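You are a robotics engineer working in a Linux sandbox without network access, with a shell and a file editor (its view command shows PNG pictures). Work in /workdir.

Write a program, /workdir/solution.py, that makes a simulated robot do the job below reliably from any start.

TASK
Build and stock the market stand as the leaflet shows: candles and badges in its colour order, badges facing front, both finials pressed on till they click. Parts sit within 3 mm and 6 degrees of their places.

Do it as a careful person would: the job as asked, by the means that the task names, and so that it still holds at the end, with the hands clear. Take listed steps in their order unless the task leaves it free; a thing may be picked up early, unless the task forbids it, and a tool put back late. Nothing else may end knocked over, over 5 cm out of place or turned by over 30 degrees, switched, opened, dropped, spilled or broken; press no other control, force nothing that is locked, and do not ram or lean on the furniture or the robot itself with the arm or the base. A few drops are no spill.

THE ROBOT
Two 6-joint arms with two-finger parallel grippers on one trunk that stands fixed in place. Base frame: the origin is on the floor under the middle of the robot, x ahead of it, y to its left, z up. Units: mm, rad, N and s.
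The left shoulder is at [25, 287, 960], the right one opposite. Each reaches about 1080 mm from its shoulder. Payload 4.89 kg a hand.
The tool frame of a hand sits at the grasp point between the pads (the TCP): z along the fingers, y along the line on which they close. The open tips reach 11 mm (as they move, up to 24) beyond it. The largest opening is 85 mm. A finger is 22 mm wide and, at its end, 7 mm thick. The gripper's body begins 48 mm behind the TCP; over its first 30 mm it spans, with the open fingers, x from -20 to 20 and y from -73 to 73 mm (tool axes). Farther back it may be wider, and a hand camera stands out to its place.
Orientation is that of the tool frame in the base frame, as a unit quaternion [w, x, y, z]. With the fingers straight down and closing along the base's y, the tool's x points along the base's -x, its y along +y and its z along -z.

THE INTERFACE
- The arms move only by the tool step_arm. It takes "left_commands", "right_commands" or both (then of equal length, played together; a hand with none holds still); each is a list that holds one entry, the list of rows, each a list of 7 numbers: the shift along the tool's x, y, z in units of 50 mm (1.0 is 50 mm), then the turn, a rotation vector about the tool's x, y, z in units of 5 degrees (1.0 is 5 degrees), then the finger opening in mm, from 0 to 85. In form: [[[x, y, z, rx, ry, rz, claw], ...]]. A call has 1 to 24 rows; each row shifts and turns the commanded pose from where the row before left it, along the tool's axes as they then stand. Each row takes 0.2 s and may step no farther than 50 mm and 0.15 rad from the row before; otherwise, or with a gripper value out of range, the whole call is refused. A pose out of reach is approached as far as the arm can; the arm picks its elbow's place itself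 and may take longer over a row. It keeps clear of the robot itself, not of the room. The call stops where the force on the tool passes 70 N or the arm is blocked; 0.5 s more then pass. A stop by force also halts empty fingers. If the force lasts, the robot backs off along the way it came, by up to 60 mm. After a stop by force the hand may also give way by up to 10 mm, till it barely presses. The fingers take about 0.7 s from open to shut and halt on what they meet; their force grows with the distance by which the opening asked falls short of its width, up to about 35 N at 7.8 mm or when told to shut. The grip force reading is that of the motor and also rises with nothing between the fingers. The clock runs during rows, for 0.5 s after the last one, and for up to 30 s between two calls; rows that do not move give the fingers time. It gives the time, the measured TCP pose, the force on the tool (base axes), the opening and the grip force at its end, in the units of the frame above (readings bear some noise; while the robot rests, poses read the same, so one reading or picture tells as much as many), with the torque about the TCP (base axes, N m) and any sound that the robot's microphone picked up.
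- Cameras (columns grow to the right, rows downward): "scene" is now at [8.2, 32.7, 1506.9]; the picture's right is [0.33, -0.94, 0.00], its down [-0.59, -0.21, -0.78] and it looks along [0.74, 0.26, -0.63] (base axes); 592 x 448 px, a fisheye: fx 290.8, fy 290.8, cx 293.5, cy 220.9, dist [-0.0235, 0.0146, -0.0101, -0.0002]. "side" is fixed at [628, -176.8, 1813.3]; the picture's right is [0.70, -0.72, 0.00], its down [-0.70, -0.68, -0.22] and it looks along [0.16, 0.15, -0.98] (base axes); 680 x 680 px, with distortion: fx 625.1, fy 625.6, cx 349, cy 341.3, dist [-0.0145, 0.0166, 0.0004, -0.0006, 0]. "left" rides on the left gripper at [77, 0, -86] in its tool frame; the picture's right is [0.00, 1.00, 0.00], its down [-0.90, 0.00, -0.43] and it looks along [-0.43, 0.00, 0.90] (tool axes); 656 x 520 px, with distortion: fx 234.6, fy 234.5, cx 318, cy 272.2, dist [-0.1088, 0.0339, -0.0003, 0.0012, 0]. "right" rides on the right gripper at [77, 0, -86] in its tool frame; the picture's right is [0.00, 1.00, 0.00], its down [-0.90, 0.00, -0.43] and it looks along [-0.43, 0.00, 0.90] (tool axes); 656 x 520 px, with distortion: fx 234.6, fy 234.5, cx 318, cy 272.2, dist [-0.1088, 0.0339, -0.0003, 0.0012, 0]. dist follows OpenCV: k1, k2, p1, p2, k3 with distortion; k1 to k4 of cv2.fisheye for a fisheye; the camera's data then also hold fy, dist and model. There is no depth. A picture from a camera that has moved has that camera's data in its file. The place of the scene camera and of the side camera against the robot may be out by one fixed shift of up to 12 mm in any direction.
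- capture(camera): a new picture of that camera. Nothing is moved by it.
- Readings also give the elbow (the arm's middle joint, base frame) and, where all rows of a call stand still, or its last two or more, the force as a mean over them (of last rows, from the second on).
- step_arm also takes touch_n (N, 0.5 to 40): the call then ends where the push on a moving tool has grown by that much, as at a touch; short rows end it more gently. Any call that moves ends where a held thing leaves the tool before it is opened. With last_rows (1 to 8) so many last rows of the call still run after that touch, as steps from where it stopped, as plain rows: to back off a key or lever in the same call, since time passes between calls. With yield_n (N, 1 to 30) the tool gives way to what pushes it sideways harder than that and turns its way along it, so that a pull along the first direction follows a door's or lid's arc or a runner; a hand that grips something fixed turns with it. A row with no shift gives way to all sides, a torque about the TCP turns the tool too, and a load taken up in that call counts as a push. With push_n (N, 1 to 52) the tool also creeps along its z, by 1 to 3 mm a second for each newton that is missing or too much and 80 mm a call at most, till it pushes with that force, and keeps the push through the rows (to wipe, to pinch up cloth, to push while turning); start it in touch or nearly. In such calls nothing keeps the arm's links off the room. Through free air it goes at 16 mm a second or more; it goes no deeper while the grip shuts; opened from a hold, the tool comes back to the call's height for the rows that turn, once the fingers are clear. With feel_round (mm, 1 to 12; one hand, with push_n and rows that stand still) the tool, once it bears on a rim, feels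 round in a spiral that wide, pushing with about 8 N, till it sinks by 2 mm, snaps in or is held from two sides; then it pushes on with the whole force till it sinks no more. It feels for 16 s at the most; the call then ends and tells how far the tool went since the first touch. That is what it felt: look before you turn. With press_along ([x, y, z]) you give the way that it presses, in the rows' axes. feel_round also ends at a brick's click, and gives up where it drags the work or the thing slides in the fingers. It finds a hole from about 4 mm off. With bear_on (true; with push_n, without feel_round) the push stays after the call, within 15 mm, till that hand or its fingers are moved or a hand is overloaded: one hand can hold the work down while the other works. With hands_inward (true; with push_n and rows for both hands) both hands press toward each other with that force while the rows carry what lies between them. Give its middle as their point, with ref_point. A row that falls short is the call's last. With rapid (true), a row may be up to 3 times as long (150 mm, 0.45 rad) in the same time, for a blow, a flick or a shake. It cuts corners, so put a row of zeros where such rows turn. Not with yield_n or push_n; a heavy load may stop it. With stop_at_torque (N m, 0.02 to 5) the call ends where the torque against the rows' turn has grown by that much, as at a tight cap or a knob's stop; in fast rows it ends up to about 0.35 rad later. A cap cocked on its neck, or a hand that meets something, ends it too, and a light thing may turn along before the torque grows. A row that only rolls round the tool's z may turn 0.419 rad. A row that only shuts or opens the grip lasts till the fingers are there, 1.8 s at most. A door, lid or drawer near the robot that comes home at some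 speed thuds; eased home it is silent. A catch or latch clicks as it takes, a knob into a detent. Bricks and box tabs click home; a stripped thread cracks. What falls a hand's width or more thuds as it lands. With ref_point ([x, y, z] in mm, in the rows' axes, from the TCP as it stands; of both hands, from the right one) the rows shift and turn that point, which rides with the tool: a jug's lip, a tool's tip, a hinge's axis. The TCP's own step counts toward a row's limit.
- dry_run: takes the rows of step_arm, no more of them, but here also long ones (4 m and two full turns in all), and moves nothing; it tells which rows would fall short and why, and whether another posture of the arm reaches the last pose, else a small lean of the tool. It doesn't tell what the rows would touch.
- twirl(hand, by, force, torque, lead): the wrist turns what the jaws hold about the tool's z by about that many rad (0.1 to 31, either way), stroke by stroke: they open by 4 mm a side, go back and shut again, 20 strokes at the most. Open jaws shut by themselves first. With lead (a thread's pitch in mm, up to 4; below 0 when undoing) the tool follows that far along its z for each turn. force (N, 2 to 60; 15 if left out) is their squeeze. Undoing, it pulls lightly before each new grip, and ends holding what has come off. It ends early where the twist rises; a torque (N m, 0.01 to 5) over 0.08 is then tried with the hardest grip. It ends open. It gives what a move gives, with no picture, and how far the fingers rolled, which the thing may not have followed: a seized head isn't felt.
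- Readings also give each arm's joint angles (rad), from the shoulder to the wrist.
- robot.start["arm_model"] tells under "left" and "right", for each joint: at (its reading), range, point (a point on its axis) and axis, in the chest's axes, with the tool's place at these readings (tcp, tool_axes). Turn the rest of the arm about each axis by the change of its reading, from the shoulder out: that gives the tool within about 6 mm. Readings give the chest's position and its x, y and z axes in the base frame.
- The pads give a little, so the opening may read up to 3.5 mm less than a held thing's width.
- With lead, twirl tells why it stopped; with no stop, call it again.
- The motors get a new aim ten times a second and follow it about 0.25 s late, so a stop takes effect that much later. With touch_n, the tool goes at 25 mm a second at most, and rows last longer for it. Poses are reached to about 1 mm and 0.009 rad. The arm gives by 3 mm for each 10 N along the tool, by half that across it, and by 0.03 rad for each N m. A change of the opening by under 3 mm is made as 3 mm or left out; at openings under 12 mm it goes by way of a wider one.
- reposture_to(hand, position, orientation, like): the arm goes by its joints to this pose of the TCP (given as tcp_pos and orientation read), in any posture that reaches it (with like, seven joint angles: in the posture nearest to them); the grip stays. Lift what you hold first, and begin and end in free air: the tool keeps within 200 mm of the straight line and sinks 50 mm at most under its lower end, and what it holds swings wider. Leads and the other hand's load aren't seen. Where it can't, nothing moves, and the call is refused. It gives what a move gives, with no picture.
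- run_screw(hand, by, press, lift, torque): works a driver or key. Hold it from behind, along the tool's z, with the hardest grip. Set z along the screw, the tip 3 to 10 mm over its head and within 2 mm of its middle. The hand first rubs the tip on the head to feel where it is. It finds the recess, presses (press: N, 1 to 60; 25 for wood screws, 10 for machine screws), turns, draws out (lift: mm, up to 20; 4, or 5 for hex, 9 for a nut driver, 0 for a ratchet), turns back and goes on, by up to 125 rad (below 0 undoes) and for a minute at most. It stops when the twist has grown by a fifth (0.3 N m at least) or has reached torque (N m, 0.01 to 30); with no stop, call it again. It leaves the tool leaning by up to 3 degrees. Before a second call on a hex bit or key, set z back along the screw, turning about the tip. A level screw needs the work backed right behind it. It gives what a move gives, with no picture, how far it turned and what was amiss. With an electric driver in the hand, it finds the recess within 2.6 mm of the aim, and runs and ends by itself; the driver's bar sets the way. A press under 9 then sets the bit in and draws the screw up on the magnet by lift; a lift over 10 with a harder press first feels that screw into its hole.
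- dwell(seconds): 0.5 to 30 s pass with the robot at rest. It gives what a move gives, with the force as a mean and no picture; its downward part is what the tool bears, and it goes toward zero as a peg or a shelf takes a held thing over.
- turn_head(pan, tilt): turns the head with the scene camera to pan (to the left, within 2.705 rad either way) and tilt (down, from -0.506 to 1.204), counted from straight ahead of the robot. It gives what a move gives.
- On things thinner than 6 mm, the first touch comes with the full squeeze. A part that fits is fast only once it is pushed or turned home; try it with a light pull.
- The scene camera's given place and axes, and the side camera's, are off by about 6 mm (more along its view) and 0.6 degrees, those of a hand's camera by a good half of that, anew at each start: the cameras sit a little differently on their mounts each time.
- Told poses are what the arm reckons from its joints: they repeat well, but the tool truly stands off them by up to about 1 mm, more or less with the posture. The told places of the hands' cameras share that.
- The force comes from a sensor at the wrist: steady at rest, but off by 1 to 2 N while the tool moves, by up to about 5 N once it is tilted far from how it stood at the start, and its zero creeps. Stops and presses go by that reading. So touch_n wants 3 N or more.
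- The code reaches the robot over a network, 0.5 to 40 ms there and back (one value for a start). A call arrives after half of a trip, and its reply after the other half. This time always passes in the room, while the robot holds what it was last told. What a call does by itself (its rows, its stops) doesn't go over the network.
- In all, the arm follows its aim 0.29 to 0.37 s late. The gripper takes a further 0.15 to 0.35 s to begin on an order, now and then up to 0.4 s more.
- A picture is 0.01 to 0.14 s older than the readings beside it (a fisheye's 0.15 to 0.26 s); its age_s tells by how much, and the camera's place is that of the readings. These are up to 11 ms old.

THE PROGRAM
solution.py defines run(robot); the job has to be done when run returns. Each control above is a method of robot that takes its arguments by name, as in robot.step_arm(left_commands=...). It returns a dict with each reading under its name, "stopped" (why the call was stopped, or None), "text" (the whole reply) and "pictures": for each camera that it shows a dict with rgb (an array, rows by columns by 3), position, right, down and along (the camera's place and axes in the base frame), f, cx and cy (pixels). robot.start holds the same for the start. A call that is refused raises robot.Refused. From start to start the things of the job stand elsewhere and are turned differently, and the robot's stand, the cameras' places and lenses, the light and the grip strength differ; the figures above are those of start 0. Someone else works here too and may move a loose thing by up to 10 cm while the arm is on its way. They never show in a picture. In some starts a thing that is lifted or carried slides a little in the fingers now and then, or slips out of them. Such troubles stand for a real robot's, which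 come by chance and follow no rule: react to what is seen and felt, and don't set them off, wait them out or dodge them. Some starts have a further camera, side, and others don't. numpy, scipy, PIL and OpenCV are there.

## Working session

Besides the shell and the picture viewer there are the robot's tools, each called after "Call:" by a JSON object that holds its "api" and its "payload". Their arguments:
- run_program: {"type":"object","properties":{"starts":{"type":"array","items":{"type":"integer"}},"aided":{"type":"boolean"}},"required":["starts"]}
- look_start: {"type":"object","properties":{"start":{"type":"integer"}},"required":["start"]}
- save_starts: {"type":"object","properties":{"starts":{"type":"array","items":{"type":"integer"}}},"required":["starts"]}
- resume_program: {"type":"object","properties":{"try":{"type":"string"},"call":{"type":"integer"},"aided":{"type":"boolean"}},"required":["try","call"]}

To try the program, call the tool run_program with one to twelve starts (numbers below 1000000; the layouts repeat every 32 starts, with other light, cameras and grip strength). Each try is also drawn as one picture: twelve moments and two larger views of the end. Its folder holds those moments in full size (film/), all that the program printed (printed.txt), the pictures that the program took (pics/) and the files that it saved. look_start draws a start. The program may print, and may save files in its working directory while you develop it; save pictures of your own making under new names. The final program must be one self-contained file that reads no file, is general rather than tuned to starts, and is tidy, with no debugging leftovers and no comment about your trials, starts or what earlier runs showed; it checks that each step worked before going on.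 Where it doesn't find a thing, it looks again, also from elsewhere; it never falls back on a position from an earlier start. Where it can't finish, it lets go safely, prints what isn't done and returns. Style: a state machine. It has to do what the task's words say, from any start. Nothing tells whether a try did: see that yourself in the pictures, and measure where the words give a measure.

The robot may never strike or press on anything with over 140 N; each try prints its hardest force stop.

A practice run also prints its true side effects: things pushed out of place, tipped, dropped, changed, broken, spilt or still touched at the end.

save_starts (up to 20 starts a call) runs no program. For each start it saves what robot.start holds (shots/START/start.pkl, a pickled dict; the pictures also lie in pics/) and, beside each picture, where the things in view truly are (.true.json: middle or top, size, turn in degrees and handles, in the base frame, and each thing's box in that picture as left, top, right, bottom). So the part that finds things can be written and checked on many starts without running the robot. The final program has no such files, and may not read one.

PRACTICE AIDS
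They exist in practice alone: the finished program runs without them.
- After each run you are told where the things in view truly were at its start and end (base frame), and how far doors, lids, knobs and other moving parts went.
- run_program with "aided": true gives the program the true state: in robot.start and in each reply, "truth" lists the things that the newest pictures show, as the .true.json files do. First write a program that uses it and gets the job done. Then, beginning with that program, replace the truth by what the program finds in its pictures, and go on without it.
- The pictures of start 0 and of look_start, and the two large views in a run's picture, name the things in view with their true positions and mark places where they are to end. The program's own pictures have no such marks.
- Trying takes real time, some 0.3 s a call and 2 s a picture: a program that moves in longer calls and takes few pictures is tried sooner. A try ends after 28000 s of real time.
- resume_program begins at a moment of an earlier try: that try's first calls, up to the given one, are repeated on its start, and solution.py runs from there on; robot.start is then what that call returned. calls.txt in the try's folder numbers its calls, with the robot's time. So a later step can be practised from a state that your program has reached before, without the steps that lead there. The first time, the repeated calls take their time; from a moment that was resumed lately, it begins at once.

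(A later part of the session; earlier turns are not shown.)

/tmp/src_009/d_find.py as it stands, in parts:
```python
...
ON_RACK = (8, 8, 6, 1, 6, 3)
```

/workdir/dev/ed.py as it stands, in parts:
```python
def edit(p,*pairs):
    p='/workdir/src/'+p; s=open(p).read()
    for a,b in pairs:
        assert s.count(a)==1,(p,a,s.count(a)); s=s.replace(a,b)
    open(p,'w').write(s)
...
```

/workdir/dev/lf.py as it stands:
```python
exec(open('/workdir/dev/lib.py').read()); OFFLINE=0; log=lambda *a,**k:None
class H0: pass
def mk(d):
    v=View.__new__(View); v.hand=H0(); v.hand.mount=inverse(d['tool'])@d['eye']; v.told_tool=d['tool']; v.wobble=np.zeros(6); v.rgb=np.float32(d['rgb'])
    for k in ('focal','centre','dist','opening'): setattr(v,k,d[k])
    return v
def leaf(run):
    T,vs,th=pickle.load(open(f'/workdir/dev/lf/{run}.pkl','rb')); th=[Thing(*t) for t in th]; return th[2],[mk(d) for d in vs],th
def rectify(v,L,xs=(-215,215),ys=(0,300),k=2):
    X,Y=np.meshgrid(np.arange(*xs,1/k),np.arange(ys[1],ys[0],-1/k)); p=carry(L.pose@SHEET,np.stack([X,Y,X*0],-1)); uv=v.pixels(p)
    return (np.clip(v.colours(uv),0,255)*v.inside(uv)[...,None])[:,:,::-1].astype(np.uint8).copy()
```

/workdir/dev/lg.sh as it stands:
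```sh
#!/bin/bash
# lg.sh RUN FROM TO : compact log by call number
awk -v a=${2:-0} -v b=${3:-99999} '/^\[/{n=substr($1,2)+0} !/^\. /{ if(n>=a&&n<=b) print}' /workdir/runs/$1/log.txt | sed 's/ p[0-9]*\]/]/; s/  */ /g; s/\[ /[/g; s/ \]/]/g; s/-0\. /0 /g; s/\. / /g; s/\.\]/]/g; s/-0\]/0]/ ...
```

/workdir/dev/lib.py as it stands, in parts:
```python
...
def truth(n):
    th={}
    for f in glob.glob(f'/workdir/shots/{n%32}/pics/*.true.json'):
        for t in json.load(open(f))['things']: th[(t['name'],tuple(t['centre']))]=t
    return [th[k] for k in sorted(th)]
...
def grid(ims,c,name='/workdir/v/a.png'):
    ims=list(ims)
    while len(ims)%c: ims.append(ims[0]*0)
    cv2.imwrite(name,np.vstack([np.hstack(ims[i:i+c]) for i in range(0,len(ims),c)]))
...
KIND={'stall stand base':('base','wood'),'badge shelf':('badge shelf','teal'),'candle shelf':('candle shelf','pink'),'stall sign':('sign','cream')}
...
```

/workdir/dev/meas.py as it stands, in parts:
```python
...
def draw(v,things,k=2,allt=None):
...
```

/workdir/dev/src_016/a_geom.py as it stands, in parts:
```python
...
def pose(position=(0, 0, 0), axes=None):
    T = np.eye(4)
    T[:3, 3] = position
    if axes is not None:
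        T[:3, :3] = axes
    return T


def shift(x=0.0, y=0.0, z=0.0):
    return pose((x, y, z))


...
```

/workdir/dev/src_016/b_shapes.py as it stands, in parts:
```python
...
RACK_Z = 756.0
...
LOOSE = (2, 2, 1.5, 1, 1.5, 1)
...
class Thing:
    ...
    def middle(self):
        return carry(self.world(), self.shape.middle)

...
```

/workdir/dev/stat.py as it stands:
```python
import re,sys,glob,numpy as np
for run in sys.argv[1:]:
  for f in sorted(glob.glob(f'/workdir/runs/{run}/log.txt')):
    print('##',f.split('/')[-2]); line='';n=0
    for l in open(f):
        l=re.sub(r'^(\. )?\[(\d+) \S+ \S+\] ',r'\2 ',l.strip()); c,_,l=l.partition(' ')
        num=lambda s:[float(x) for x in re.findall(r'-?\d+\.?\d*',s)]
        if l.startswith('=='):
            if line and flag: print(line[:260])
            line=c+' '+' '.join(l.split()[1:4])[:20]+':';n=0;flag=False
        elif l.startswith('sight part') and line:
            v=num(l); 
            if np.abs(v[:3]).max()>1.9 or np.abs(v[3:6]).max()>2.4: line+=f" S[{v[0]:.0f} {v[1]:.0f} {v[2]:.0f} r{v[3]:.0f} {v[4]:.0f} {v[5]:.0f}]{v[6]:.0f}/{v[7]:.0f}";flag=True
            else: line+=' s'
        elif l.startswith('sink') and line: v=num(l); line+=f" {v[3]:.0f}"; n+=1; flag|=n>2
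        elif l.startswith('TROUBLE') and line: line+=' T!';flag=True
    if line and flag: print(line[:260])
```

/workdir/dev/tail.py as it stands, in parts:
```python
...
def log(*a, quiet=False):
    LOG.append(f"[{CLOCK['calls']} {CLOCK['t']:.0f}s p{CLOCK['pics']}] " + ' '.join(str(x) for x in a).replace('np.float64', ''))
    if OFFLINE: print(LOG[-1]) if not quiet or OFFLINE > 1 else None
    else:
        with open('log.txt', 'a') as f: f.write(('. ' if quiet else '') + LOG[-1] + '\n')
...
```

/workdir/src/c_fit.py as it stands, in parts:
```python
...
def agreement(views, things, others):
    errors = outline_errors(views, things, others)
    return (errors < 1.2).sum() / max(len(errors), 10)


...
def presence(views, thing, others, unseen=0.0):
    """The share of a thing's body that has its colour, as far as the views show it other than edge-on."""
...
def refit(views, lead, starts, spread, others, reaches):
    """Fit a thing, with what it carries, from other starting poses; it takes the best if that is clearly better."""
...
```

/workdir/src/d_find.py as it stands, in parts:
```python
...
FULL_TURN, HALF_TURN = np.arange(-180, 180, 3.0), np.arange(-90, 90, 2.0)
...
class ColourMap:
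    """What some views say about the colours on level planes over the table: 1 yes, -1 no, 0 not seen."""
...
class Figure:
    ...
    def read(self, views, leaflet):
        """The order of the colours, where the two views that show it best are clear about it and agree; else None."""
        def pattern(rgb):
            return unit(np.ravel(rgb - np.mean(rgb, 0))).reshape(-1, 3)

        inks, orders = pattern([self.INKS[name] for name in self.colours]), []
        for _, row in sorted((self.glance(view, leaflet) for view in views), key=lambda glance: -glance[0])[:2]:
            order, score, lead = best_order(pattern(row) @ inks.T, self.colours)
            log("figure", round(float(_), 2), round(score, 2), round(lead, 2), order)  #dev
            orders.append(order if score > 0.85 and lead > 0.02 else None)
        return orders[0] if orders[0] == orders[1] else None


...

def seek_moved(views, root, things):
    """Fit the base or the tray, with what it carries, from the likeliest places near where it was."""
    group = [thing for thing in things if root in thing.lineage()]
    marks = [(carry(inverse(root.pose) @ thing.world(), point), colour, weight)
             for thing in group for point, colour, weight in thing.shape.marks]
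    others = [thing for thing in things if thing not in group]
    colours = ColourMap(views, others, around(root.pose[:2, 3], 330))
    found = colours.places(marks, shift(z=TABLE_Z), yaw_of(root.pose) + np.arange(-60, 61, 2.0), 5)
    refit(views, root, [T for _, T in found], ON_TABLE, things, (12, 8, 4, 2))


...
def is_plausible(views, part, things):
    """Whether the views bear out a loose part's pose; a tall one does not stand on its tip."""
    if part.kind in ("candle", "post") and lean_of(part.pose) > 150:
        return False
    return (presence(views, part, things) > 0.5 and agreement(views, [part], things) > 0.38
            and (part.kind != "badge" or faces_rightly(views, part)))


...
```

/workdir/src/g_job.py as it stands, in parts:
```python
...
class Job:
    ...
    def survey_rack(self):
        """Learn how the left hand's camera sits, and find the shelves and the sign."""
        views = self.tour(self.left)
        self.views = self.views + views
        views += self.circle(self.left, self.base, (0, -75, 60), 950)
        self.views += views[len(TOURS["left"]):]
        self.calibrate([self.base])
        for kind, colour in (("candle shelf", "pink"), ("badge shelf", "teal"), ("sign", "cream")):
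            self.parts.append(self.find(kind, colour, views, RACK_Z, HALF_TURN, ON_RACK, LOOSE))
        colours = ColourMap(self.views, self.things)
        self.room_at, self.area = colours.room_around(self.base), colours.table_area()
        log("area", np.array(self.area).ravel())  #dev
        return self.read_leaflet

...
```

```bash
cd /workdir; python - <<'E'
exec(open('dev/ed.py').read())
edit('d_find.py',('for _, row in sorted((self.glance','for shown, row in sorted((self.glance'),('float(_)','float(shown)'),
('order if score > 0.85 and lead > 0.02 else','order if shown > 0.02 and score > 0.85 and lead > 0.04 else'))
E
bash dev/lg.sh 018_start168 | awk '/== cream sign/{f=1} /== red finial/{f=0} f' | cut -c1-130; echo;  bash dev/lg.sh 018_start175 | awk '/find sign/{print} /nudge/{f=1} /== red finial/{f=0} f' | cut -c1-150
```

```text
[476 671s] == cream sign left [0 8 0] 0.4 base
[488 690s] grasp 16.0 [-1.3 -0.2 2.6] [0.4 -0.2 0.4]
[492 696s] sight part [0.8 0.1 2.6 0 2.9 0.4] (52, 55) root [-0.2 0 -0.1] 0.8
[494 702s] sink 8 [-1.7 4.3 49.6] TOUCH [0 0 2.2]
[495 702s] sight part [0.1 0.7 -0.3 -0.1 -0.2 -0.5] (53, 58) root [-0.3 0.2 0] 0.9
[495 702s] gauge [0.3 0.7 -3.6 -0.1 -0.7 -0.5] off [-1.4 5.4 45.9 -0.3 -0.1 -0.2] (52, 57)
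[499 708s] sink 9 [0.3 0.2 37] TOUCH [0.4 -0.1 1.7]
[501 710s] sink 9 [-0.9 0.8 36.9] [-0.1 -0.3 6.3]
[504 714s] sink 9 [-0.2 -0.3 37] [0 -0.2 7.1]
[507 717s] sink 9 [1.4 0.1 37.2] TOUCH [-0.2 0.5 0.9]
[510 721s] sink 9 [-1.4 -0.5 37] [0 -0.1 7.7]
[513 724s] sink 9 [1.1 -0.6 36.8] [0.1 0.4 7.6]
[516 727s] sink 9 [1 1.5 36.8] [0 0.3 7.5]
[519 730s] sink 9 [0.6 -1.2 36.8] [0.2 0.4 7.5]
[519 730s] TROUBLE insert the part does not go in
[525 738s] again base [718.2 -18.4 740] -88.2 [-0.1 -0.4 0 0 0 0] 1 0.96
[534 750s] show [-2 0.3 -0.1 0.6 0.1 -0.1] [(57, 57), (162, 166)] [0.4 -0.3 0.5]
[537 754s] sight part [0 0.1 -0.1 0 -0.1 0.1] (57, 57) root [0.1 0.2 0] 0.75
[539 760s] sink 8 [-0.1 4.7 45.8] TOUCH [0.6 0.3 1.6]
[540 760s] sight part [0.1 0 -0.2 0 -0.2 0] (57, 57) root [-0.3 0.3 0] 0.87
[540 760s] gauge [0.1 0 0.2 0 0 0] off [0.3 4.9 46 0.2 0 0.2] (57, 57)
[547 771s] sink 9 [0.7 0.2 0.3] TOUCH [0.7 0.2 1.4]
[551 776s] verify [-0.4 0.3 -0.1 0.1 -0.1 -0.1] (125, 126) 0.99

[36 49s] find sign 0.59 [1116.9 -396.4 743.2] -49.4 3.2 0.42
[465 644s] TROUBLE nudge no grip reaches both the part and its place
[468 654s] again base [738.8 41.7 740] -97.6 [0.2 -0.2 0 0 0 0] 1 0.93
[475 667s] search [1116.3 -397.4 760.7] 1.0 (34, 552)
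[482 683s] found [1166 4.3 773.3] [-0.4 0 0.9] [0.9 0.1 0.4]
[482 683s] TROUBLE nudge no grip reaches both the part and its place
[485 700s] again base [738.7 41.7 740] -97.6 [0 -0.1 0 0 0 0] 1 0.95
[492 710s] search [1154.7 -2.6 783.7] 0.84 (293, 514)
[502 731s] found [827.7 228.6 768.1] [0 -0.2 1] [0.3 0.9 0.1]
[502 731s] == cream sign left [180 3 0] 1.5 base
[511 752s] grasp 16.0 [0.1 0 1] [0.2 0.2 -0.1]
[522 770s] show [0.4 -0.8 -0.4 -0.9 0.1 0] [(50, 50), (142, 144)] [0.2 0.3 -0.6]
[525 774s] sight part [0.1 0 0.4 0 -0.2 0] (50, 50) root [1.6 -0.1 -0.2] 0.81
[527 779s] sink 8 [-0.5 5.1 46.4] TOUCH [-0.4 -0.1 1.9]
[528 779s] sight part [0 -0.1 0.1 0 -0.1 0] (50, 50) root [-0.3 0 0] 0.86
[528 779s] gauge [-0.2 0 -0.4 0 0.4 0] off [0.1 5 46 0 0 0.1] (50, 50)
[534 786s] sink 9 [1.4 0.3 34.4] [-0.4 0.4 4.4]
[537 789s] sink 9 [-0.7 0.3 36.8] [-0.7 0 8]
[540 792s] sink 9 [0.8 -0.1 36.7] [-0.8 0.3 8.2]
[543 795s] sink 9 [-0.6 -0.6 35.5] [-0.1 -0.3 6.7]
[546 798s] sink 9 [0.6 1.4 37.1] [-0.5 0.6 8]
[549 801s] sink 9 [0.4 0.1 37] [-0.2 0.2 7.8]
[552 804s] sink 9 [-0.6 0 34.9] [-0.2 0.5 4.1]
[555 807s] sink 9 [1.1 -0.3 36.8] [-0.1 0.4 7.9]
[559 814s] sink 8 [0.1 4.9 46] TOUCH [0.3 0.2 1.6]
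[560 814s] sight part [0 0 0.1 0 -0.1 0] (50, 50) root [-0.2 0 0] 0.85
[560 814s] gauge [-0.1 0 0 0 0.1 0] off [0.5 4.7 46 -0.1 0 0] (50, 50)
[565 820s] sink 9 [-1.1 0.7 36.8] [-0.1 0.1 7.9]
[568 823s] sink 9 [0.3 -1 36.8] [0.2 0.2 7.6]
[571 826s] sink 9 [-2.2 -0.3 35.8] [-0.1 0 5.6]
[574 829s] sink 9 [0.1 1.9 37.1] [-0.1 0.3 8]
[578 836s] sink 9 [-1.7 -0.6 0.5] TOUCH [0.2 -0.1 1]
[582 840s] verify [-0.1 0.4 -0.2 0 -0.2 0.1] (103, 104) 1.0
```

```bash
cd /workdir; grep "find \(sign\|candle shelf\|badge shelf\|base\|tray\|leaflet\)" runs/01[0-8]*/log.txt | sed 's#runs/##; s#/log.txt:\[[^]]*\]##' | awk '{a=$NF; for(i=1;i<=NF;i++) if($i ~ /^[01]\.[0-9]+$/){s=$i;break}; if(a<0.8||s<0.66) print}' | cut -c1-120; cat > /tmp/l7.py <<'E'
exec(open('/workdir/dev/lf.py').read())
L,vs,th=leaf('018_start175'); grid([draw(vs[i],th[-3:],k=1,allt=th) for i in (7,8,9,11)],2)
E
python /tmp/l7.py
```

```text
010_start100 find tray 0.76 [ 869.6 -312.   740. ] -89.7 0.0 0.58
010_start100 find sign 0.54 [736.8 213.5 753.4] -6.7 7.1 0.99
010_start101 find tray 0.69 [ 834.  -367.1  740. ] -93.6 0.0 0.57
010_start102 find tray 0.82 [ 874.8 -153.5  740. ] -90.3 0.0 0.62
010_start103 find tray 0.72 [ 820.1 -311.   740. ] -88.3 0.0 0.56
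010_start104 find base 0.6 [852.6 -34.5 740. ] -167.1 0.0 0.99
010_start104 find tray 0.66 [ 875.6 -301.3  740. ] -90.1 0.0 0.57
010_start105 find tray 0.76 [ 821.1 -264.9  740. ] -93.0 0.0 0.58
010_start106 find tray 0.77 [ 831.3 -253.5  740. ] -89.9 0.0 0.57
010_start107 find tray 0.79 [ 829.6 -253.9  740. ] -89.8 0.0 0.57
010_start108 find base 0.57 [785.2 107.1 740. ] -120.7 0.0 0.93
010_start108 find tray 0.8 [ 843.  -205.8  740. ] -90.0 0.0 0.58
010_start108 find sign 0.6 [695.2 316.5 754.9] 7.2 7.5 0.98
010_start109 find tray 0.74 [ 837.8 -303.8  740. ] -89.8 0.0 0.56
010_start110 find tray 0.74 [ 916.  -259.2  740. ] -90.5 0.0 0.6
010_start111 find tray 0.8 [ 881.1 -251.3  740. ] -90.2 0.0 0.55
010_start111 find badge shelf 0.68 [925.1 310.  758.1] -6.4 6.5 0.7
010_start111 find sign 0.55 [827.1 231.4 749.7] -17.4 9.5 0.98
011_start112 find base 0.62 [826.6 108.6 740. ] 177.5 0.0 0.95
011_start112 find tray 0.79 [ 882.8 -154.3  740. ] -90.2 0.0 0.63
011_start113 find tray 0.73 [ 830.6 -309.4  740. ] -91.8 0.0 0.57
011_start114 find base 0.62 [858.7  18.4 740. ] 140.4 0.0 0.94
011_start114 find tray 0.73 [ 885.3 -306.5  740. ] -90.5 0.0 0.55
011_start114 find sign 0.63 [767.  222.2 755.1] 7.1 5.0 0.98
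011_start115 find base 0.6 [773. -76. 740.] -162.1 0.0 0.99
011_start115 find tray 0.66 [ 821.5 -355.7  740. ] -90.0 0.0 0.56
011_start116 find tray 0.79 [ 887.  -253.4  740. ] -90.3 0.0 0.57
011_start117 find tray 0.76 [ 843.3 -258.1  740. ] -89.3 0.0 0.58
011_start118 find tray 0.76 [ 811.8 -259.5  740. ] -91.4 0.0 0.56
011_start119 find base 0.63 [ 787.3 -110.8  740. ] 8.6 0.0 0.94
011_start119 find tray 0.73 [ 821.7 -365.4  740. ] -92.0 0.0 0.56
011_start120 find tray 0.82 [ 832.8 -202.3  740. ] -89.9 0.0 0.6
011_start121 find tray 0.82 [ 827.2 -203.8  740. ] -90.1 0.0 0.59
011_start122 find tray 0.73 [ 916.2 -265.3  740. ] -91.1 0.0 0.6
011_start123 find tray 0.83 [ 839.5 -203.6  740. ] -89.8 0.0 0.58
012_start124 find base 0.5 [872.8  49.7 740. ] 104.6 0.0 0.93
012_start124 find tray 0.78 [ 879.4 -254.5  740. ] -90.3 0.0 0.58
012_start125 find tray 0.72 [ 889.5 -313.9  740. ] -93.2 0.0 0.57
012_start125 find tray 0.71 [ 889.6 -313.9  740. ] -93.2 0.0 0.61
012_start126 find tray 0.81 [ 816.9 -216.4  740. ] -92.5 0.0 0.54
012_start127 find tray 0.77 [ 831.7 -256.   740. ] -89.9 0.0 0.56
012_start128 find tray 0.73 [ 881.5 -305.6  740. ] -90.0 0.0 0.56
012_start129 find tray 0.73 [ 818.7 -307.1  740. ] -90.6 0.0 0.55
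012_start129 find sign 0.53 [700.7 201.5 754.7] 1.1 7.0 0.68
012_start130 find tray 0.74 [ 848.2 -311.5  740. ] -90.4 0.0 0.57
012_start131 find tray 0.76 [ 823.2 -260.5  740. ] -94.2 0.0 0.58
013_start132 find tray 0.71 [ 869.4 -310.5  740. ] -89.6 0.0 0.57
013_start132 find sign 0.49 [737.3 213.1 753. ] -6.9 7.2 0.98
013_start133 find tray 0.7 [ 837.9 -359.3  740. ] -93.4 0.0 0.57
013_start134 find tray 0.84 [ 879.4 -153.5  740. ] -90.4 0.0 0.6
013_start135 find tray 0.73 [ 822.7 -308.8  740. ] -88.4 0.0 0.53
013_start136 find tray 0.71 [ 881.  -303.3  740. ] -89.7 0.0 0.55
013_start137 find tray 0.78 [ 821.3 -265.6  740. ] -92.8 0.0 0.57
013_start138 find base 0.59 [779.   29.5 740. ] 28.8 0.0 0.91
013_start138 find tray 0.78 [ 822.4 -252.2  740. ] -89.9 0.0 0.57
013_start139 find tray 0.78 [ 835.2 -255.4  740. ] -89.7 0.0 0.57
013_start140 find tray 0.81 [ 831.9 -204.3  740. ] -90.0 0.0 0.6
013_start140 find sign 0.55 [694.4 316.4 755.1] 7.2 7.3 0.98
013_start141 find tray 0.69 [ 829.8 -304.1  740. ] -90.0 0.0 0.57
013_start142 find base 0.53 [858.5  85.1 740. ] 6.5 0.0 0.89
013_start142 find tray 0.75 [ 910.1 -261.6  740. ] -90.6 0.0 0.62
013_start142 find candle shelf 0.52 [900.8 399.  755.9] -7.5 0.2 0.68
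013_start143 find tray 0.81 [ 884.2 -256.9  740. ] -89.9 0.0 0.58
013_start143 find sign 0.62 [1107.1 -363.6  752.2] -42.0 0.3 0.39
014_start144 find tray 0.82 [ 876.9 -154.6  740. ] -89.9 0.0 0.6
014_start145 find tray 0.72 [ 829.2 -311.3  740. ] -91.4 0.0 0.56
014_start146 find tray 0.74 [ 881.8 -304.2  740. ] -90.2 0.0 0.56
014_start146 find sign 0.62 [766.9 222.7 755.4] 7.1 5.0 0.99
014_start147 find tray 0.69 [ 825.7 -354.5  740. ] -90.2 0.0 0.56
014_start148 find tray 0.78 [ 882.7 -259.8  740. ] -89.9 0.0 0.58
014_start149 find tray 0.75 [ 842.2 -259.7  740. ] -89.1 0.0 0.57
014_start150 find tray 0.77 [ 811.  -257.6  740. ] -91.4 0.0 0.57
014_start151 find tray 0.71 [ 828.3 -364.6  740. ] -92.1 0.0 0.57
015_start152 find tray 0.76 [ 824.  -201.8  740. ] -90.0 0.0 0.56
015_start153 find tray 0.82 [ 832.2 -202.3  740. ] -90.0 0.0 0.59
015_start154 find base 0.48 [892.4  52.4 740. ] -172.9 0.0 0.9
015_start154 find tray 0.7 [ 915.1 -261.2  740. ] -91.6 0.0 0.6
015_start155 find base 0.6 [798.   52.9 740. ] 171.9 0.0 0.91
015_start155 find tray 0.74 [ 836.7 -209.3  740. ] -89.8 0.0 0.57
015_start156 find tray 0.77 [ 878.9 -257.4  740. ] -90.0 0.0 0.58
015_start157 find tray 0.73 [ 882.9 -313.9  740. ] -93.5 0.0 0.6
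017_start160 find tray 0.73 [ 877.3 -304.4  740. ] -89.9 0.0 0.56
017_start160 find candle shelf 0.53 [848.5 366.7 755.6] -0.9 0.2 0.75
017_start161 find tray 0.74 [ 819.7 -308.4  740. ] -90.4 0.0 0.55
017_start161 find sign 0.53 [684.7 199.2 755.1] 6.8 1.6 0.57
017_start162 find tray 0.72 [ 843.7 -313.5  740. ] -90.3 0.0 0.57
017_start162 find candle shelf 0.64 [875.  372.7 754.8] 1.2 3.9 0.93
017_start163 find tray 0.73 [ 825.1 -259.7  740. ] -94.3 0.0 0.58
017_start164 find tray 0.74 [ 877.2 -309.4  740. ] -89.5 0.0 0.56
017_start164 find candle shelf 0.53 [846.3 379.6 756.3] 1.2 0.6 0.79
017_start164 find sign 0.52 [732.7 570.8 755.9] 0.8 0.9 0.34
017_start165 find tray 0.69 [ 835.6 -365.6  740. ] -93.8 0.0 0.57
017_start166 find tray 0.79 [ 876.4 -157.9  740. ] -90.2 0.0 0.59
017_start167 find tray 0.71 [ 820.2 -311.6  740. ] -88.6 0.0 0.55
018_start168 find tray 0.7 [ 880.4 -307.4  740. ] -90.0 0.0 0.57
018_start169 find tray 0.74 [ 826.2 -263.1  740. ] -93.1 0.0 0.57
018_start170 find tray 0.78 [ 834.7 -253.2  740. ] -90.3 0.0 0.57
018_start171 find tray 0.8 [ 835.6 -256.1  740. ] -90.0 0.0 0.57
018_start172 find tray 0.77 [ 829.5 -202.5  740. ] -89.9 0.0 0.61
018_start172 find sign 0.54 [695.2 317.1 755.2] 7.2 7.4 0.97
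018_start173 find tray 0.74 [ 837.  -305.3  740. ] -90.0 0.0 0.57
018_start174 find base 0.65 [864.9  94.5 740. ] 6.8 0.0 0.9
018_start174 find tray 0.78 [ 918.6 -252.9  740. ] -90.3 0.0 0.6
018_start175 find tray 0.8 [ 880.9 -256.4  740. ] -90.4 0.0 0.59
018_start175 find badge shelf 0.7 [924.9 309.9 757.8] -6.4 6.5 0.68
018_start175 find sign 0.59 [1116.9 -396.4  743.2] -49.4 3.2 0.42
018_start176 find tray 0.81 [ 879.3 -155.7  740. ] -90.0 0.0 0.61
018_start177 find tray 0.72 [ 832.9 -311.   740. ] -91.2 0.0 0.57
018_start178 find tray 0.74 [ 875.8 -302.9  740. ] -90.2 0.0 0.56
018_start178 find sign 0.61 [766.4 222.9 755.4] 7.1 5.0 0.99
018_start179 find tray 0.72 [ 828.2 -355.9  740. ] -90.0 0.0 0.55
```

View /workdir/v/a.png

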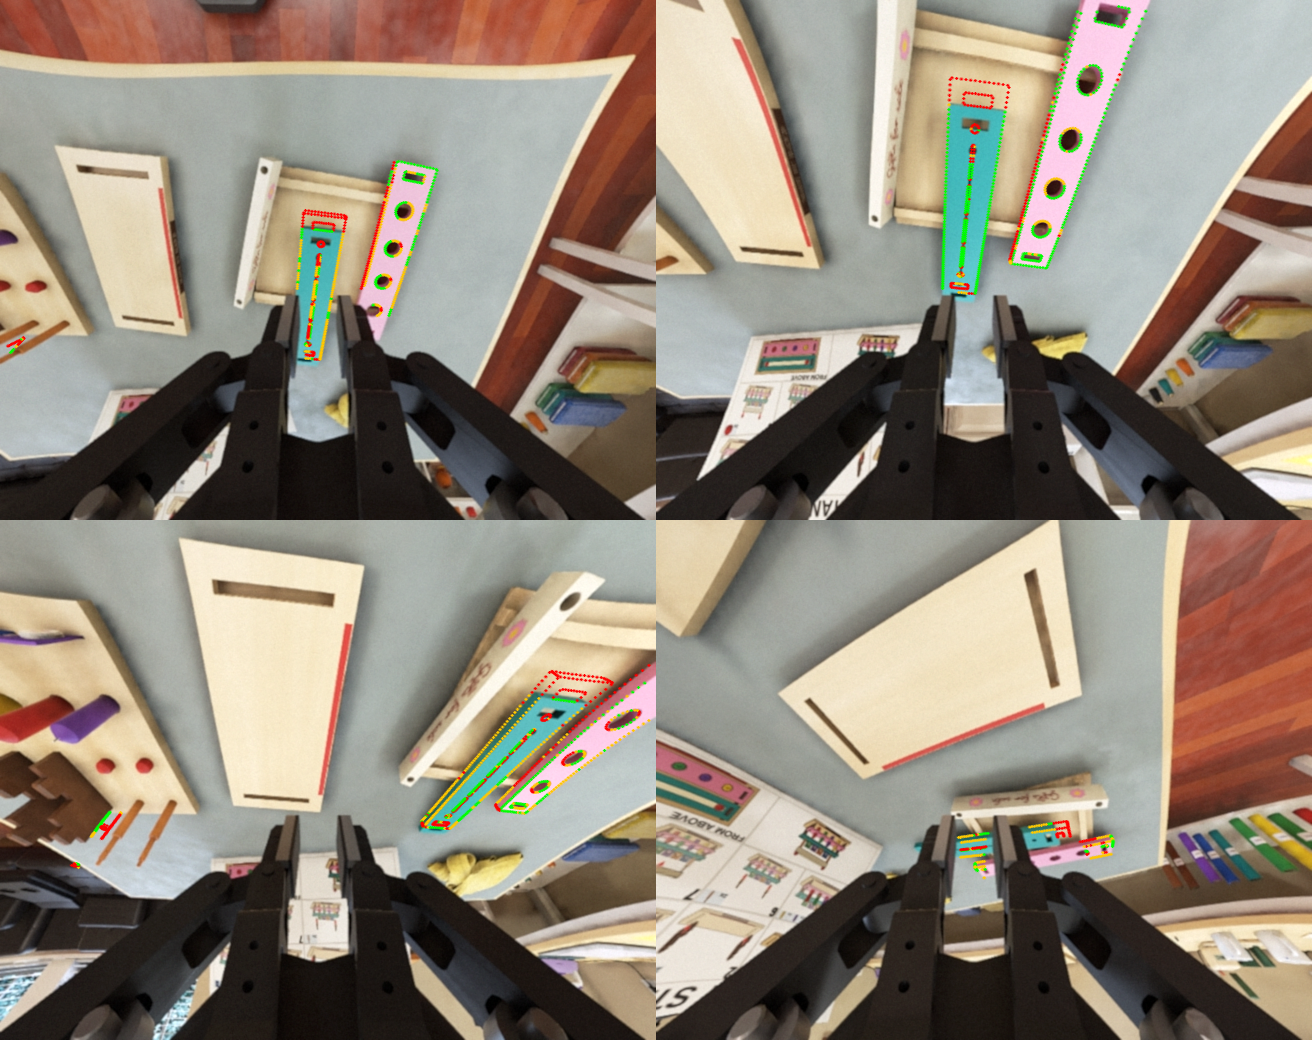

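```bash
cd /workdir; python - <<'E'
exec(open('dev/ed.py').read())
edit('d_find.py',('def seek_moved(','''def seek_on_rack(views, part, things):
    """Where the edges do not bear out the place of a shelf or the sign, try the next likeliest ones."""
    if agreement(views, [part], things) < 0.9:
        colours = ColourMap(views, [thing for thing in things if thing is not part])
        places = [T for z in (RACK_Z, RACK_Z - 8) for _, T in colours.places(part.shape.marks, shift(z=z), HALF_TURN, 5)]
        refit(views, part, places, ON_RACK, things, (12, 8, 4, 2))
        refit(views, part, [part.pose @ shift(x) for x in (-30, -15, 15, 30)], ON_RACK, things, (12, 8, 4, 2))


def seek_moved('''))
edit('g_job.py',('''HALF_TURN, ON_RACK, LOOSE))
''','''HALF_TURN, ON_RACK, LOOSE))
        for part in self.parts[-3:]:
            seek_on_rack(views, part, self.things)
            log("rack", part.pose[:3, 3], round(agreement(views, [part], self.things), 2))  #dev
'''))
E
cat > /tmp/l8.py <<'E'
exec(open('/workdir/dev/lf.py').read())
for f in sorted(glob.glob('dev/lf/*.pkl'))[int(sys.argv[1])::2]:
    run=os.path.basename(f)[:-4]; L,vs,th=leaf(run); vs=vs[7:]; tr={KIND[t['name']][0]:t for t in truth(int(run[9:])) if t['name'] in KIND}
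    for p in th[-3:]:
        a=agreement(vs,[p],th); e=lambda:np.linalg.norm(p.middle()-tr[p.kind]['centre']); e0=e(); t=time.time()
        seek_on_rack(vs,p,th)
        if a<0.9 or e()>6: print(run[9:],p.kind,f'{a:.2f} {e0:.0f} -> {agreement(vs,[p],th):.2f} {e():.0f}  {time.time()-t:.0f}s',flush=True)
E
python /tmp/l8.py 0 > /tmp/a.txt & python /tmp/l8.py 1 > /tmp/b.txt; wait; sort /tmp/a.txt /tmp/b.txt
```

```text
102 badge shelf 0.89 1 -> 0.89 1  8s
106 candle shelf 0.83 2 -> 0.83 2  9s
111 badge shelf 0.70 20 -> 0.98 1  6s
111 candle shelf 0.87 1 -> 0.87 1  7s
115 badge shelf 0.89 1 -> 0.89 1  7s
116 candle shelf 0.89 0 -> 0.89 0  8s
117 candle shelf 0.83 2 -> 0.83 2  7s
118 candle shelf 0.89 1 -> 0.89 1  7s
120 candle shelf 0.81 0 -> 0.81 0  7s
127 candle shelf 0.83 1 -> 0.83 1  8s
129 candle shelf 0.84 0 -> 0.92 1  6s
129 sign 0.67 17 -> 0.98 1  5s
131 candle shelf 0.89 2 -> 0.89 2  6s
134 badge shelf 0.89 1 -> 0.89 1  7s
137 candle shelf 0.87 0 -> 0.87 0  6s
138 candle shelf 0.84 2 -> 0.84 2  6s
141 candle shelf 0.89 0 -> 0.98 1  7s
142 candle shelf 0.69 0 -> 0.68 0  6s
143 candle shelf 0.80 1 -> 0.81 1  8s
143 sign 0.30 655 -> 0.99 0  6s
144 badge shelf 0.85 1 -> 0.85 1  7s
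145 candle shelf 0.85 2 -> 0.88 2  7s
149 candle shelf 0.89 2 -> 0.89 2  7s
150 candle shelf 0.85 1 -> 0.85 1  8s
160 candle shelf 0.73 1 -> 0.73 1  7s
161 candle shelf 0.44 1 -> 0.93 1  6s
161 sign 0.54 4 -> 0.98 2  4s
163 candle shelf 0.84 1 -> 0.84 1  6s
164 candle shelf 0.60 1 -> 0.80 1  6s
164 sign 0.12 358 -> 0.95 1  6s
166 badge shelf 0.89 1 -> 0.89 1  9s
167 candle shelf 0.89 1 -> 0.92 1  7s
169 candle shelf 0.88 1 -> 0.88 1  7s
170 candle shelf 0.84 1 -> 0.87 1  7s
171 candle shelf 0.89 0 -> 0.89 0  7s
174 candle shelf 0.81 1 -> 0.81 1  7s
175 badge shelf 0.69 21 -> 0.97 1  6s
175 candle shelf 0.77 1 -> 0.82 1  5s
175 sign 0.28 688 -> 0.98 1  6s
176 badge shelf 0.85 1 -> 0.85 1  8s
```

```bash
cd /workdir; python - <<'E'
exec(open('dev/ed.py').read())
edit('d_find.py',('''    return (presence(views, part, things) > 0.5 and agreement(views, [part], things) > 0.38
''','''    needed = 0.7 if part.colour == "cream" else 0.38        # paper and glare are cream too, so edges have to tell
    return (presence(views, part, things) > 0.5 and agreement(views, [part], things) > needed
'''))
E
python dev/stat.py '018*' | cut -c1-170; bash dev/lg.sh 018_start169 | grep -A3 TROUBLE | cut -c1-140;  bash dev/lg.sh 018_start170 | grep -A3 TROUBLE | cut -c1-140; grep -h "snap" runs/018*/log.txt | wc -l
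```

```text
## 018_start168
57 brown side right: S[0 -0 -2 r0 0 0]79/80 11 s 5 0
82 brown side right: s s 12 s 5 0
110 pink candle shelf: s s 16 s 12 0
140 teal badge shelf: s 16 s 13 0
165 blue badge right: s 10 s 5 0
196 orange badge right: s s 10 s 9 4 0
227 purple badge right: s s 10 s 9 8 9 9 9 s 4 0
273 green badge right: s s 10 s 4 0
299 yellow candle right: s s 49 s 43 0
329 purple candle right: s s 48 s 43 0
357 green candle right: s S[3 -0 -1 r-0 -1 0]49/52 49 s 43 0
386 red candle right: s s 48 s 44 0
414 amber post right: s s 11 s 7 -1
445 amber post right: s s 11 s 6 -0
476 cream sign left: S[1 0 3 r-0 3 0]52/55 50 s 42 37 37 37 37 37 37 37 37 T! s 46 s 41 33 0
577 red finial right: s s 5 2 1
## 018_start169
52 brown side right: S[-3 0 -15 r0 4 0]77/80 11 S[2 -0 0 r-0 -2 0]75/78 6 12 S[3 0 -0 r-0 -2 -0]73/78 7 12 S[3 0 -0 r0 -2 -0]70/78 7 11 S[2 0 -0 r-0 -2 0]73/78 8 12 S[2 0
126 brown side right: s s 12 s 5 -0
155 pink candle shelf: s s 17 s 12 0
184 teal badge shelf: s 16 s 11 -0
209 blue badge right: s 10 s 7 9 s 7 8 s 9 8 7 8 s 9 9 9 8 T! s 9 s 9 9 9 4 -0
310 orange badge right: s s 11 s 9 9 4 -0
348 purple badge right: s s 10 s 4 -0
374 green badge right: s s 10 s 4 -0
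402 yellow candle right: s s 49 s 44 0
431 purple candle right: s s 49 s 43 -0
460 green candle right: s s 47 s 43 -0
490 red candle right: s s 48 s 44 -0
518 amber post right: s s 11 s 11 11 11 11 11 s 11 7 -0
567 amber post right: s s 11 s 7 -1
595 cream sign left: S[1 1 -3 r-0 -1 0]62/69 47 s 40 33 0
623 red finial right: s s 4 2 2
663 red finial right: s s 5 2 1
## 018_start170
52 brown side right: s 11 s 4 0
80 brown side right: s s 10 s 5 0
108 pink candle shelf: s s 17 s 12 0
137 teal badge shelf: s 17 s 12 -0
161 blue badge right: s 10 s 4 0
188 orange badge right: s s 10 s 4 0
215 purple badge right: s s 10 s 5 0
242 green badge right: s s 10 s 9 9 9 9 9 s 9 9 5 -0
290 yellow candle right: s s 48 s 43 1
318 purple candle right: s s 48 s 44 0
345 green candle right: s S[5 0 -1 r-0 -3 0]47/58 48 s 48 48 48 48 48 S[-2 -0 0 r-0 2 0]45/56 48 48 48 48 T! s s 48 s 44 0
430 red candle right: s s 49 s 43 0
456 amber post right: s s 12 s 6 -0
485 amber post right: s s 11 s 11 11 11 7 -0
523 cream sign left: s 46 s 41 33 34 28 41 s 43 42 42 33 4
604 red finial right: s s 4 2 1
## 018_start171
37 brown side right: s 11 s 4 0
65 brown side right: S[1 0 -2 r-0 -1 -0]74/78 s 12 s 4 -0
93 pink candle shelf: s s 16 s 11 -0
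121 teal badge shelf: s 16 s 12 -0
147 blue badge left: s 10 s 6 -0
172 orange badge right: s s 11 s 9 9 9 9 9 s 9 9 9 4 -0
228 purple badge left: s s 10 s 5 -0
270 green badge right: s s 10 s 9 4 -0
304 yellow candle right: s s 49 s 43 0
333 purple candle right: s S[3 -0 -1 r-0 -1 0]53/57 48 s 43 0
360 green candle right: s S[2 0 -2 r-0 -1 -0]55/58 47 s 44 0
388 red candle right: s s 49 s 44 -0
417 amber post right: s s 12 s 7 -0
446 amber post right: s s 11 s 7 -1
474 cream sign left: s 46 s 42 34 36 36 33 -0
539 red finial right: s s 5 2 2
## 018_start172
69 brown side right: s 11 s 4 -0
96 brown side right: s s 12 s 5 -1
122 pink candle shelf: T!
155 pink candle shelf: s s 16 s 12 0
182 teal badge shelf: s 16 s 11 1
206 blue badge left: s 10 s 9 5 0
233 orange badge right: s s 10 s 9 4 -0
266 purple badge right: s s 10 s 4 -0
294 green badge right: s s 10 s 4 -0
321 yellow candle right: s s 49 s 44 -0
349 purple candle right: s s 49 s 43 -0
376 green candle right: s S[2 -0 -0 r0 -2 0]55/58 50 s 44 0
404 red candle right: s s 49 s 44 -0
434 amber post right: s s 11 s 6 -1
463 amber post right: s s 11 s 6 -1
491 cream sign left: s 46 s 42 32 0
554 red finial right: s s 4 2 1
## 018_start173
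53 brown side right: s 12 s 4 0
82 brown side right: s s 12 s 4 -0
111 pink candle shelf: s s 17 s 12 0
140 teal badge shelf: s 17 s 12 0
166 blue badge right: s 9 s 9 9 4 -0
203 orange badge right: s s 9 s 4 -0
231 purple badge right: s s 10 s 4 -0
260 green badge right: s s 10 s 4 -0
286 yellow candle right: s s 49 s 44 0
314 purple candle right: s s 49 s 44 0
342 green candle right: s S[3 -0 -1 r-0 -2 0]52/56 48 s 44 0
369 red candle right: s s 48 s 43 0
396 amber post right: s s 12 s 7 -0
426 amber post right: s s 12 s 7 -1
454 cream sign left: s 46 s 42 37 37 37 37 33 0
495 red finial right: s s 5 2 2
537 red finial right: s s 4 2 2
## 018_start174
54 brown side right: s 11 s 5 -0
82 brown side right: S[2 -0 1 r-0 -1 0]78/84 S[-2 -0 0 r-0 1 0]73/85 14 S[3 0 1 r0 -1 -0]78/82 6 -0
109 pink candle shelf: s s 16 s 11 -0
139 teal badge shelf: s 16 s 12 -0
167 green badge right: s 12 s 4 -0
194 blue badge right: s s 10 s 5 0
222 orange badge right: s s 9 s 4 -0
250 purple badge right: s s 11 s 9 4 -0
280 yellow candle right: s s 50 s 43 0
308 purple candle right: s s 49 s 44 0
335 green candle right: s S[2 0 -1 r0 -1 -0]52/56 48 s 43 -0
362 red candle right: s s 49 s 44 -0
390 amber post right: s s 11 s 6 -1
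419 amber post right: s s 12 s 11 11 7 -1
455 cream sign left: s 48 S[0 -0 2 r-0 -1 0]74/76 42 32 0
485 red finial right: s s 10 8 5 4 3
532 red finial right: s s 5 2 2
## 018_start175
52 brown side right: S[3 -1 -8 r-0 -3 0]74/80 12 s 4 -0
82 brown side right: s s 13 s 4 -1
112 pink candle shelf: s s 16 s 10 -0
141 teal badge shelf: s 16 s 11 -1
173 blue badge right: s 11 s 4 0
203 orange badge right: s s 10 s 4 0
233 purple badge right: s S[-3 0 1 r0 1 0]48/50 10 s 9 4 0
264 green badge right: s s 11 s 4 0
291 yellow candle right: s s 49 s 43 0
320 purple candle right: s S[2 -0 0 r-0 -1 -0]54/57 49 s 43 0
347 green candle right: s S[3 -0 -1 r0 -2 0]57/59 48 s 43 0
376 red candle right: s s 48 s 42 0
405 amber post right: s s 11 s 7 -0
435 amber post right: s s 11 s 6 -0 T! T!
502 cream sign left: s 46 s 41 34 37 37 36 37 37 35 37 46 s 42 37 37 36 37 33 0
582 red finial right: s s 4 2 1
610 red finial right: s s 4 1 1
## 018_start176
70 brown side right: T!
86 brown side right: S[0 -0 -20 r0 2 -0]78/80 9 s 7 10 s 4 -1
119 brown side right: s s 12 s 5 -0
147 pink candle shelf: s s 16 s 12 0
176 teal badge shelf: s 16 s 12 -0
200 blue badge left: s 14 S[2 -0 1 r-0 -1 0]54/56 9 4 -0
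227 orange badge right: s s 10 s 4 -0
256 purple badge right: s s 10 s 5 -0
286 green badge right: s s 11 s 4 0
313 yellow candle right: s s 49 s 43 -0
340 purple candle right: s s 49 s 44 -0
370 green candle right: s s 48 s 43 -0
398 red candle right: s s 49 s 44 0
427 amber post right: s s 12 s 6 -0
456 amber post right: s s 12 s 6 -1
486 cream sign left: S[1 0 -2 r-0 -0 -0]64/68 47 s 41 34 33 33 -0
521 red finial right: s s 5 2 2
561 red finial right: s s 5 2 2
## 018_start177
37 brown side right: s 11 s 4 -0
66 brown side right: s s 14 S[0 -0 3 r0 -1 -0]64/72 7 12 s 4 -0
102 pink candle shelf: s s 16 s 12 -0
133 teal badge shelf: s 16 s 12 -0
158 blue badge right: s 10 s 4 -0
186 orange badge right: s s 10 s 5 -0
215 purple badge right: s s 11 s 9 5 0
247 green badge right: s s 10 s 4 0
274 yellow candle right: s s 48 s 44 0
301 purple candle right: s s 48 s 44 0
327 green candle right: s s 49 s 44 -0
356 red candle right: s s 49 s 43 -0
384 amber post right: s s 13 s 8 -1
412 amber post right: s s 11 s 11 11 11 6 -0
451 cream sign left: S[1 0 -3 r-0 -1 -0]63/68 47 s 42 32 0
478 red finial right: T!
508 red finial right: s s 4 2 2
## 018_start178
55 brown side right: S[0 -0 -2 r0 0 0]68/70 11 s 4 -0
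83 brown side right: s s 12 s 4 -1
113 pink candle shelf: s s 17 s 11 0
145 teal badge shelf: s 17 s 12 0
171 blue badge right: s 10 s 4 -0
199 orange badge right: s s 9 s 8 9 4 -0
234 purple badge right: s s 10 s 4 -0
263 green badge right: s s 10 s 4 -0
289 yellow candle right: s s 48 s 44 -0
317 purple candle right: s s 48 s 43 -0
345 green candle right: s s 48 s 43 -0
373 red candle right: s s 48 s 44 -0
402 amber post right: s s 11 s 6 -1
431 amber post right: s s 11 s 7 -1
460 cream sign left: s 46 s 41 33 0
489 red finial right: s s 5 2 2
527 red finial right: s s 4 1 -2
## 018_start179
52 brown side right: S[1 -0 -3 r-0 -1 -0]70/78 16 s 4 0
81 brown side right: S[1 -0 -5 r0 -1 -0]67/76 s 16 s 4 0
110 pink candle shelf: T!
135 pink candle shelf: S[-1 -0 -6 r0 0 -0]150/159 s 16 s 12 0
161 teal badge shelf: s 17 s 12 0
186 blue badge right: s 10 s 9 9 9 9 9 s 9 9 4 0
240 orange badge right: s s 12 s 4 0
266 purple badge right: s s 12 s 4 0
292 green badge right: s s 11 s 9 9 9 9 9 s 9 9 5 0
343 yellow candle right: s s 50 s 44 0
372 purple candle right: s s 49 s 48 48 44 0
405 green candle right: s s 49 s 44 0
433 red candle right: s s 48 s 43 0
462 amber post right: s s 12 s 7 -0
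493 amber post right: s s 14 s 7 -0
522 cream sign right: s 46 s 42 33 1
548 red finial right: s s 5 1 1
584 red finial right: s s 5 2 1
[274 377s] TROUBLE insert the part does not go in
[279 383s] again base [744.4 46.3 740] -101.0 [0.3 -0.3 0 0 0 0.1] 1 0.64
[287 394s] show [0.5 -0.1 0.5 0 -0.1 0.2] [(64, 64), (60, 63)] [0.1 0.1 0]
[290 399s] sight part [0.1 -0.1 0 -0.1 0 0] (62, 64) root [-0.4 0.5 -0.1] 0.95
[396 552s] TROUBLE insert the part does not go in
[406 566s] again base [748.4 12.5 740] 1.4 [0.5 -0.6 0 0 0 0] 3 0.76
[414 584s] show [-3.1 0.3 -0.2 0.1 2.2 0] [(46, 56), (64, 64)] [0.9 0 0.1]
[417 588s] sight part [0.4 0 -0.1 0.1 -0.2 0] (50, 56) root [0.3 0.2 0] 0.88
24
```

```bash
cd /workdir && ls && cat build.sh && cat /tmp/fake.py && wc -l src/*.py
```

```text
__pycache__
build.sh
dev
drop.sh
log.txt
pics
runs
sheet.py
shots
solution.py
src
start0
tab.py
v
#!/bin/bash
# build.sh [final | RUN CALL]
cd /workdir
if [ "$1" = final ]; then cat src/*.py | grep -v '#dev$' > solution.py
else cat src/*.py dev/tail.py > solution.py
  [ -n "$1" ] && sed -i "s/^RESUME = None/RESUME = ('$1', $2)/" solution.py
fi
python -m py_compile solution.py
# dry check with survey pictures: nearest recorded picture per capture
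exec(open('/workdir/dev/lib.py').read()); exec(open('/workdir/dev/tail.py').read()); OFFLINE=1
st,sh=pickle.load(open('/workdir/runs/007_start5/shots.pkl','rb'))
class Fake:
    start=st; Refused=KeyError
    def __init__(s):
        s.r=dict(st); s.T={}
        for n in('left','right'): s.T[n]=Hand(s,n).tool
    def step_arm(s,**k):
        for n in s.T:
            if n+'_commands' in k:
                rows=k[n+'_commands'][0]; assert len(rows)<=24
                for r in rows:
                    assert np.linalg.norm(r[:3])<=1 and np.linalg.norm(r[3:6])*np.radians(5)<=.15
                    s.T[n]=s.T[n]@pose(np.array(r[:3])*50,spin(np.radians(np.array(r[3:6])*5)))
                x,y,z,w=Rotation.from_matrix(s.T[n][:3,:3]).as_quat(); s.r[n+'_tcp_pos']=s.T[n][:3,3]; s.r[n+'_orientation']=[w,x,y,z]; s.r[n+'_opening']=r[6] or J.plan.grip.width
        s.r['heard']='snap'; return s.r
    def capture(s,camera):
        p=min([x for x in sh if x['cam']==camera],key=lambda x:distance(x['tool'],s.T[camera])+3*angle(x['tool'],s.T[camera]))
        return {'pictures':{camera:p}}
Hand.trust=lambda s,v:None
_t=track
track=lambda *a:(_t(*a) and 0) or 1
presence_=presence
J=Job(Fake())
rl=J.read_leaflet
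def rl2():
    global presence,track,track_load,refit,fit,agreement
    agreement=presence=lambda *a,**k:1; track=lambda *a:1; track_load=refit=fit=lambda *a:None
    return rl()
J.read_leaflet=rl2; J.run()
    85 src/a_geom.py
   307 src/b_shapes.py
   341 src/c_fit.py
   339 src/d_find.py
   175 src/e_arm.py
   419 src/f_plan.py
   732 src/g_job.py
  2398 total
```

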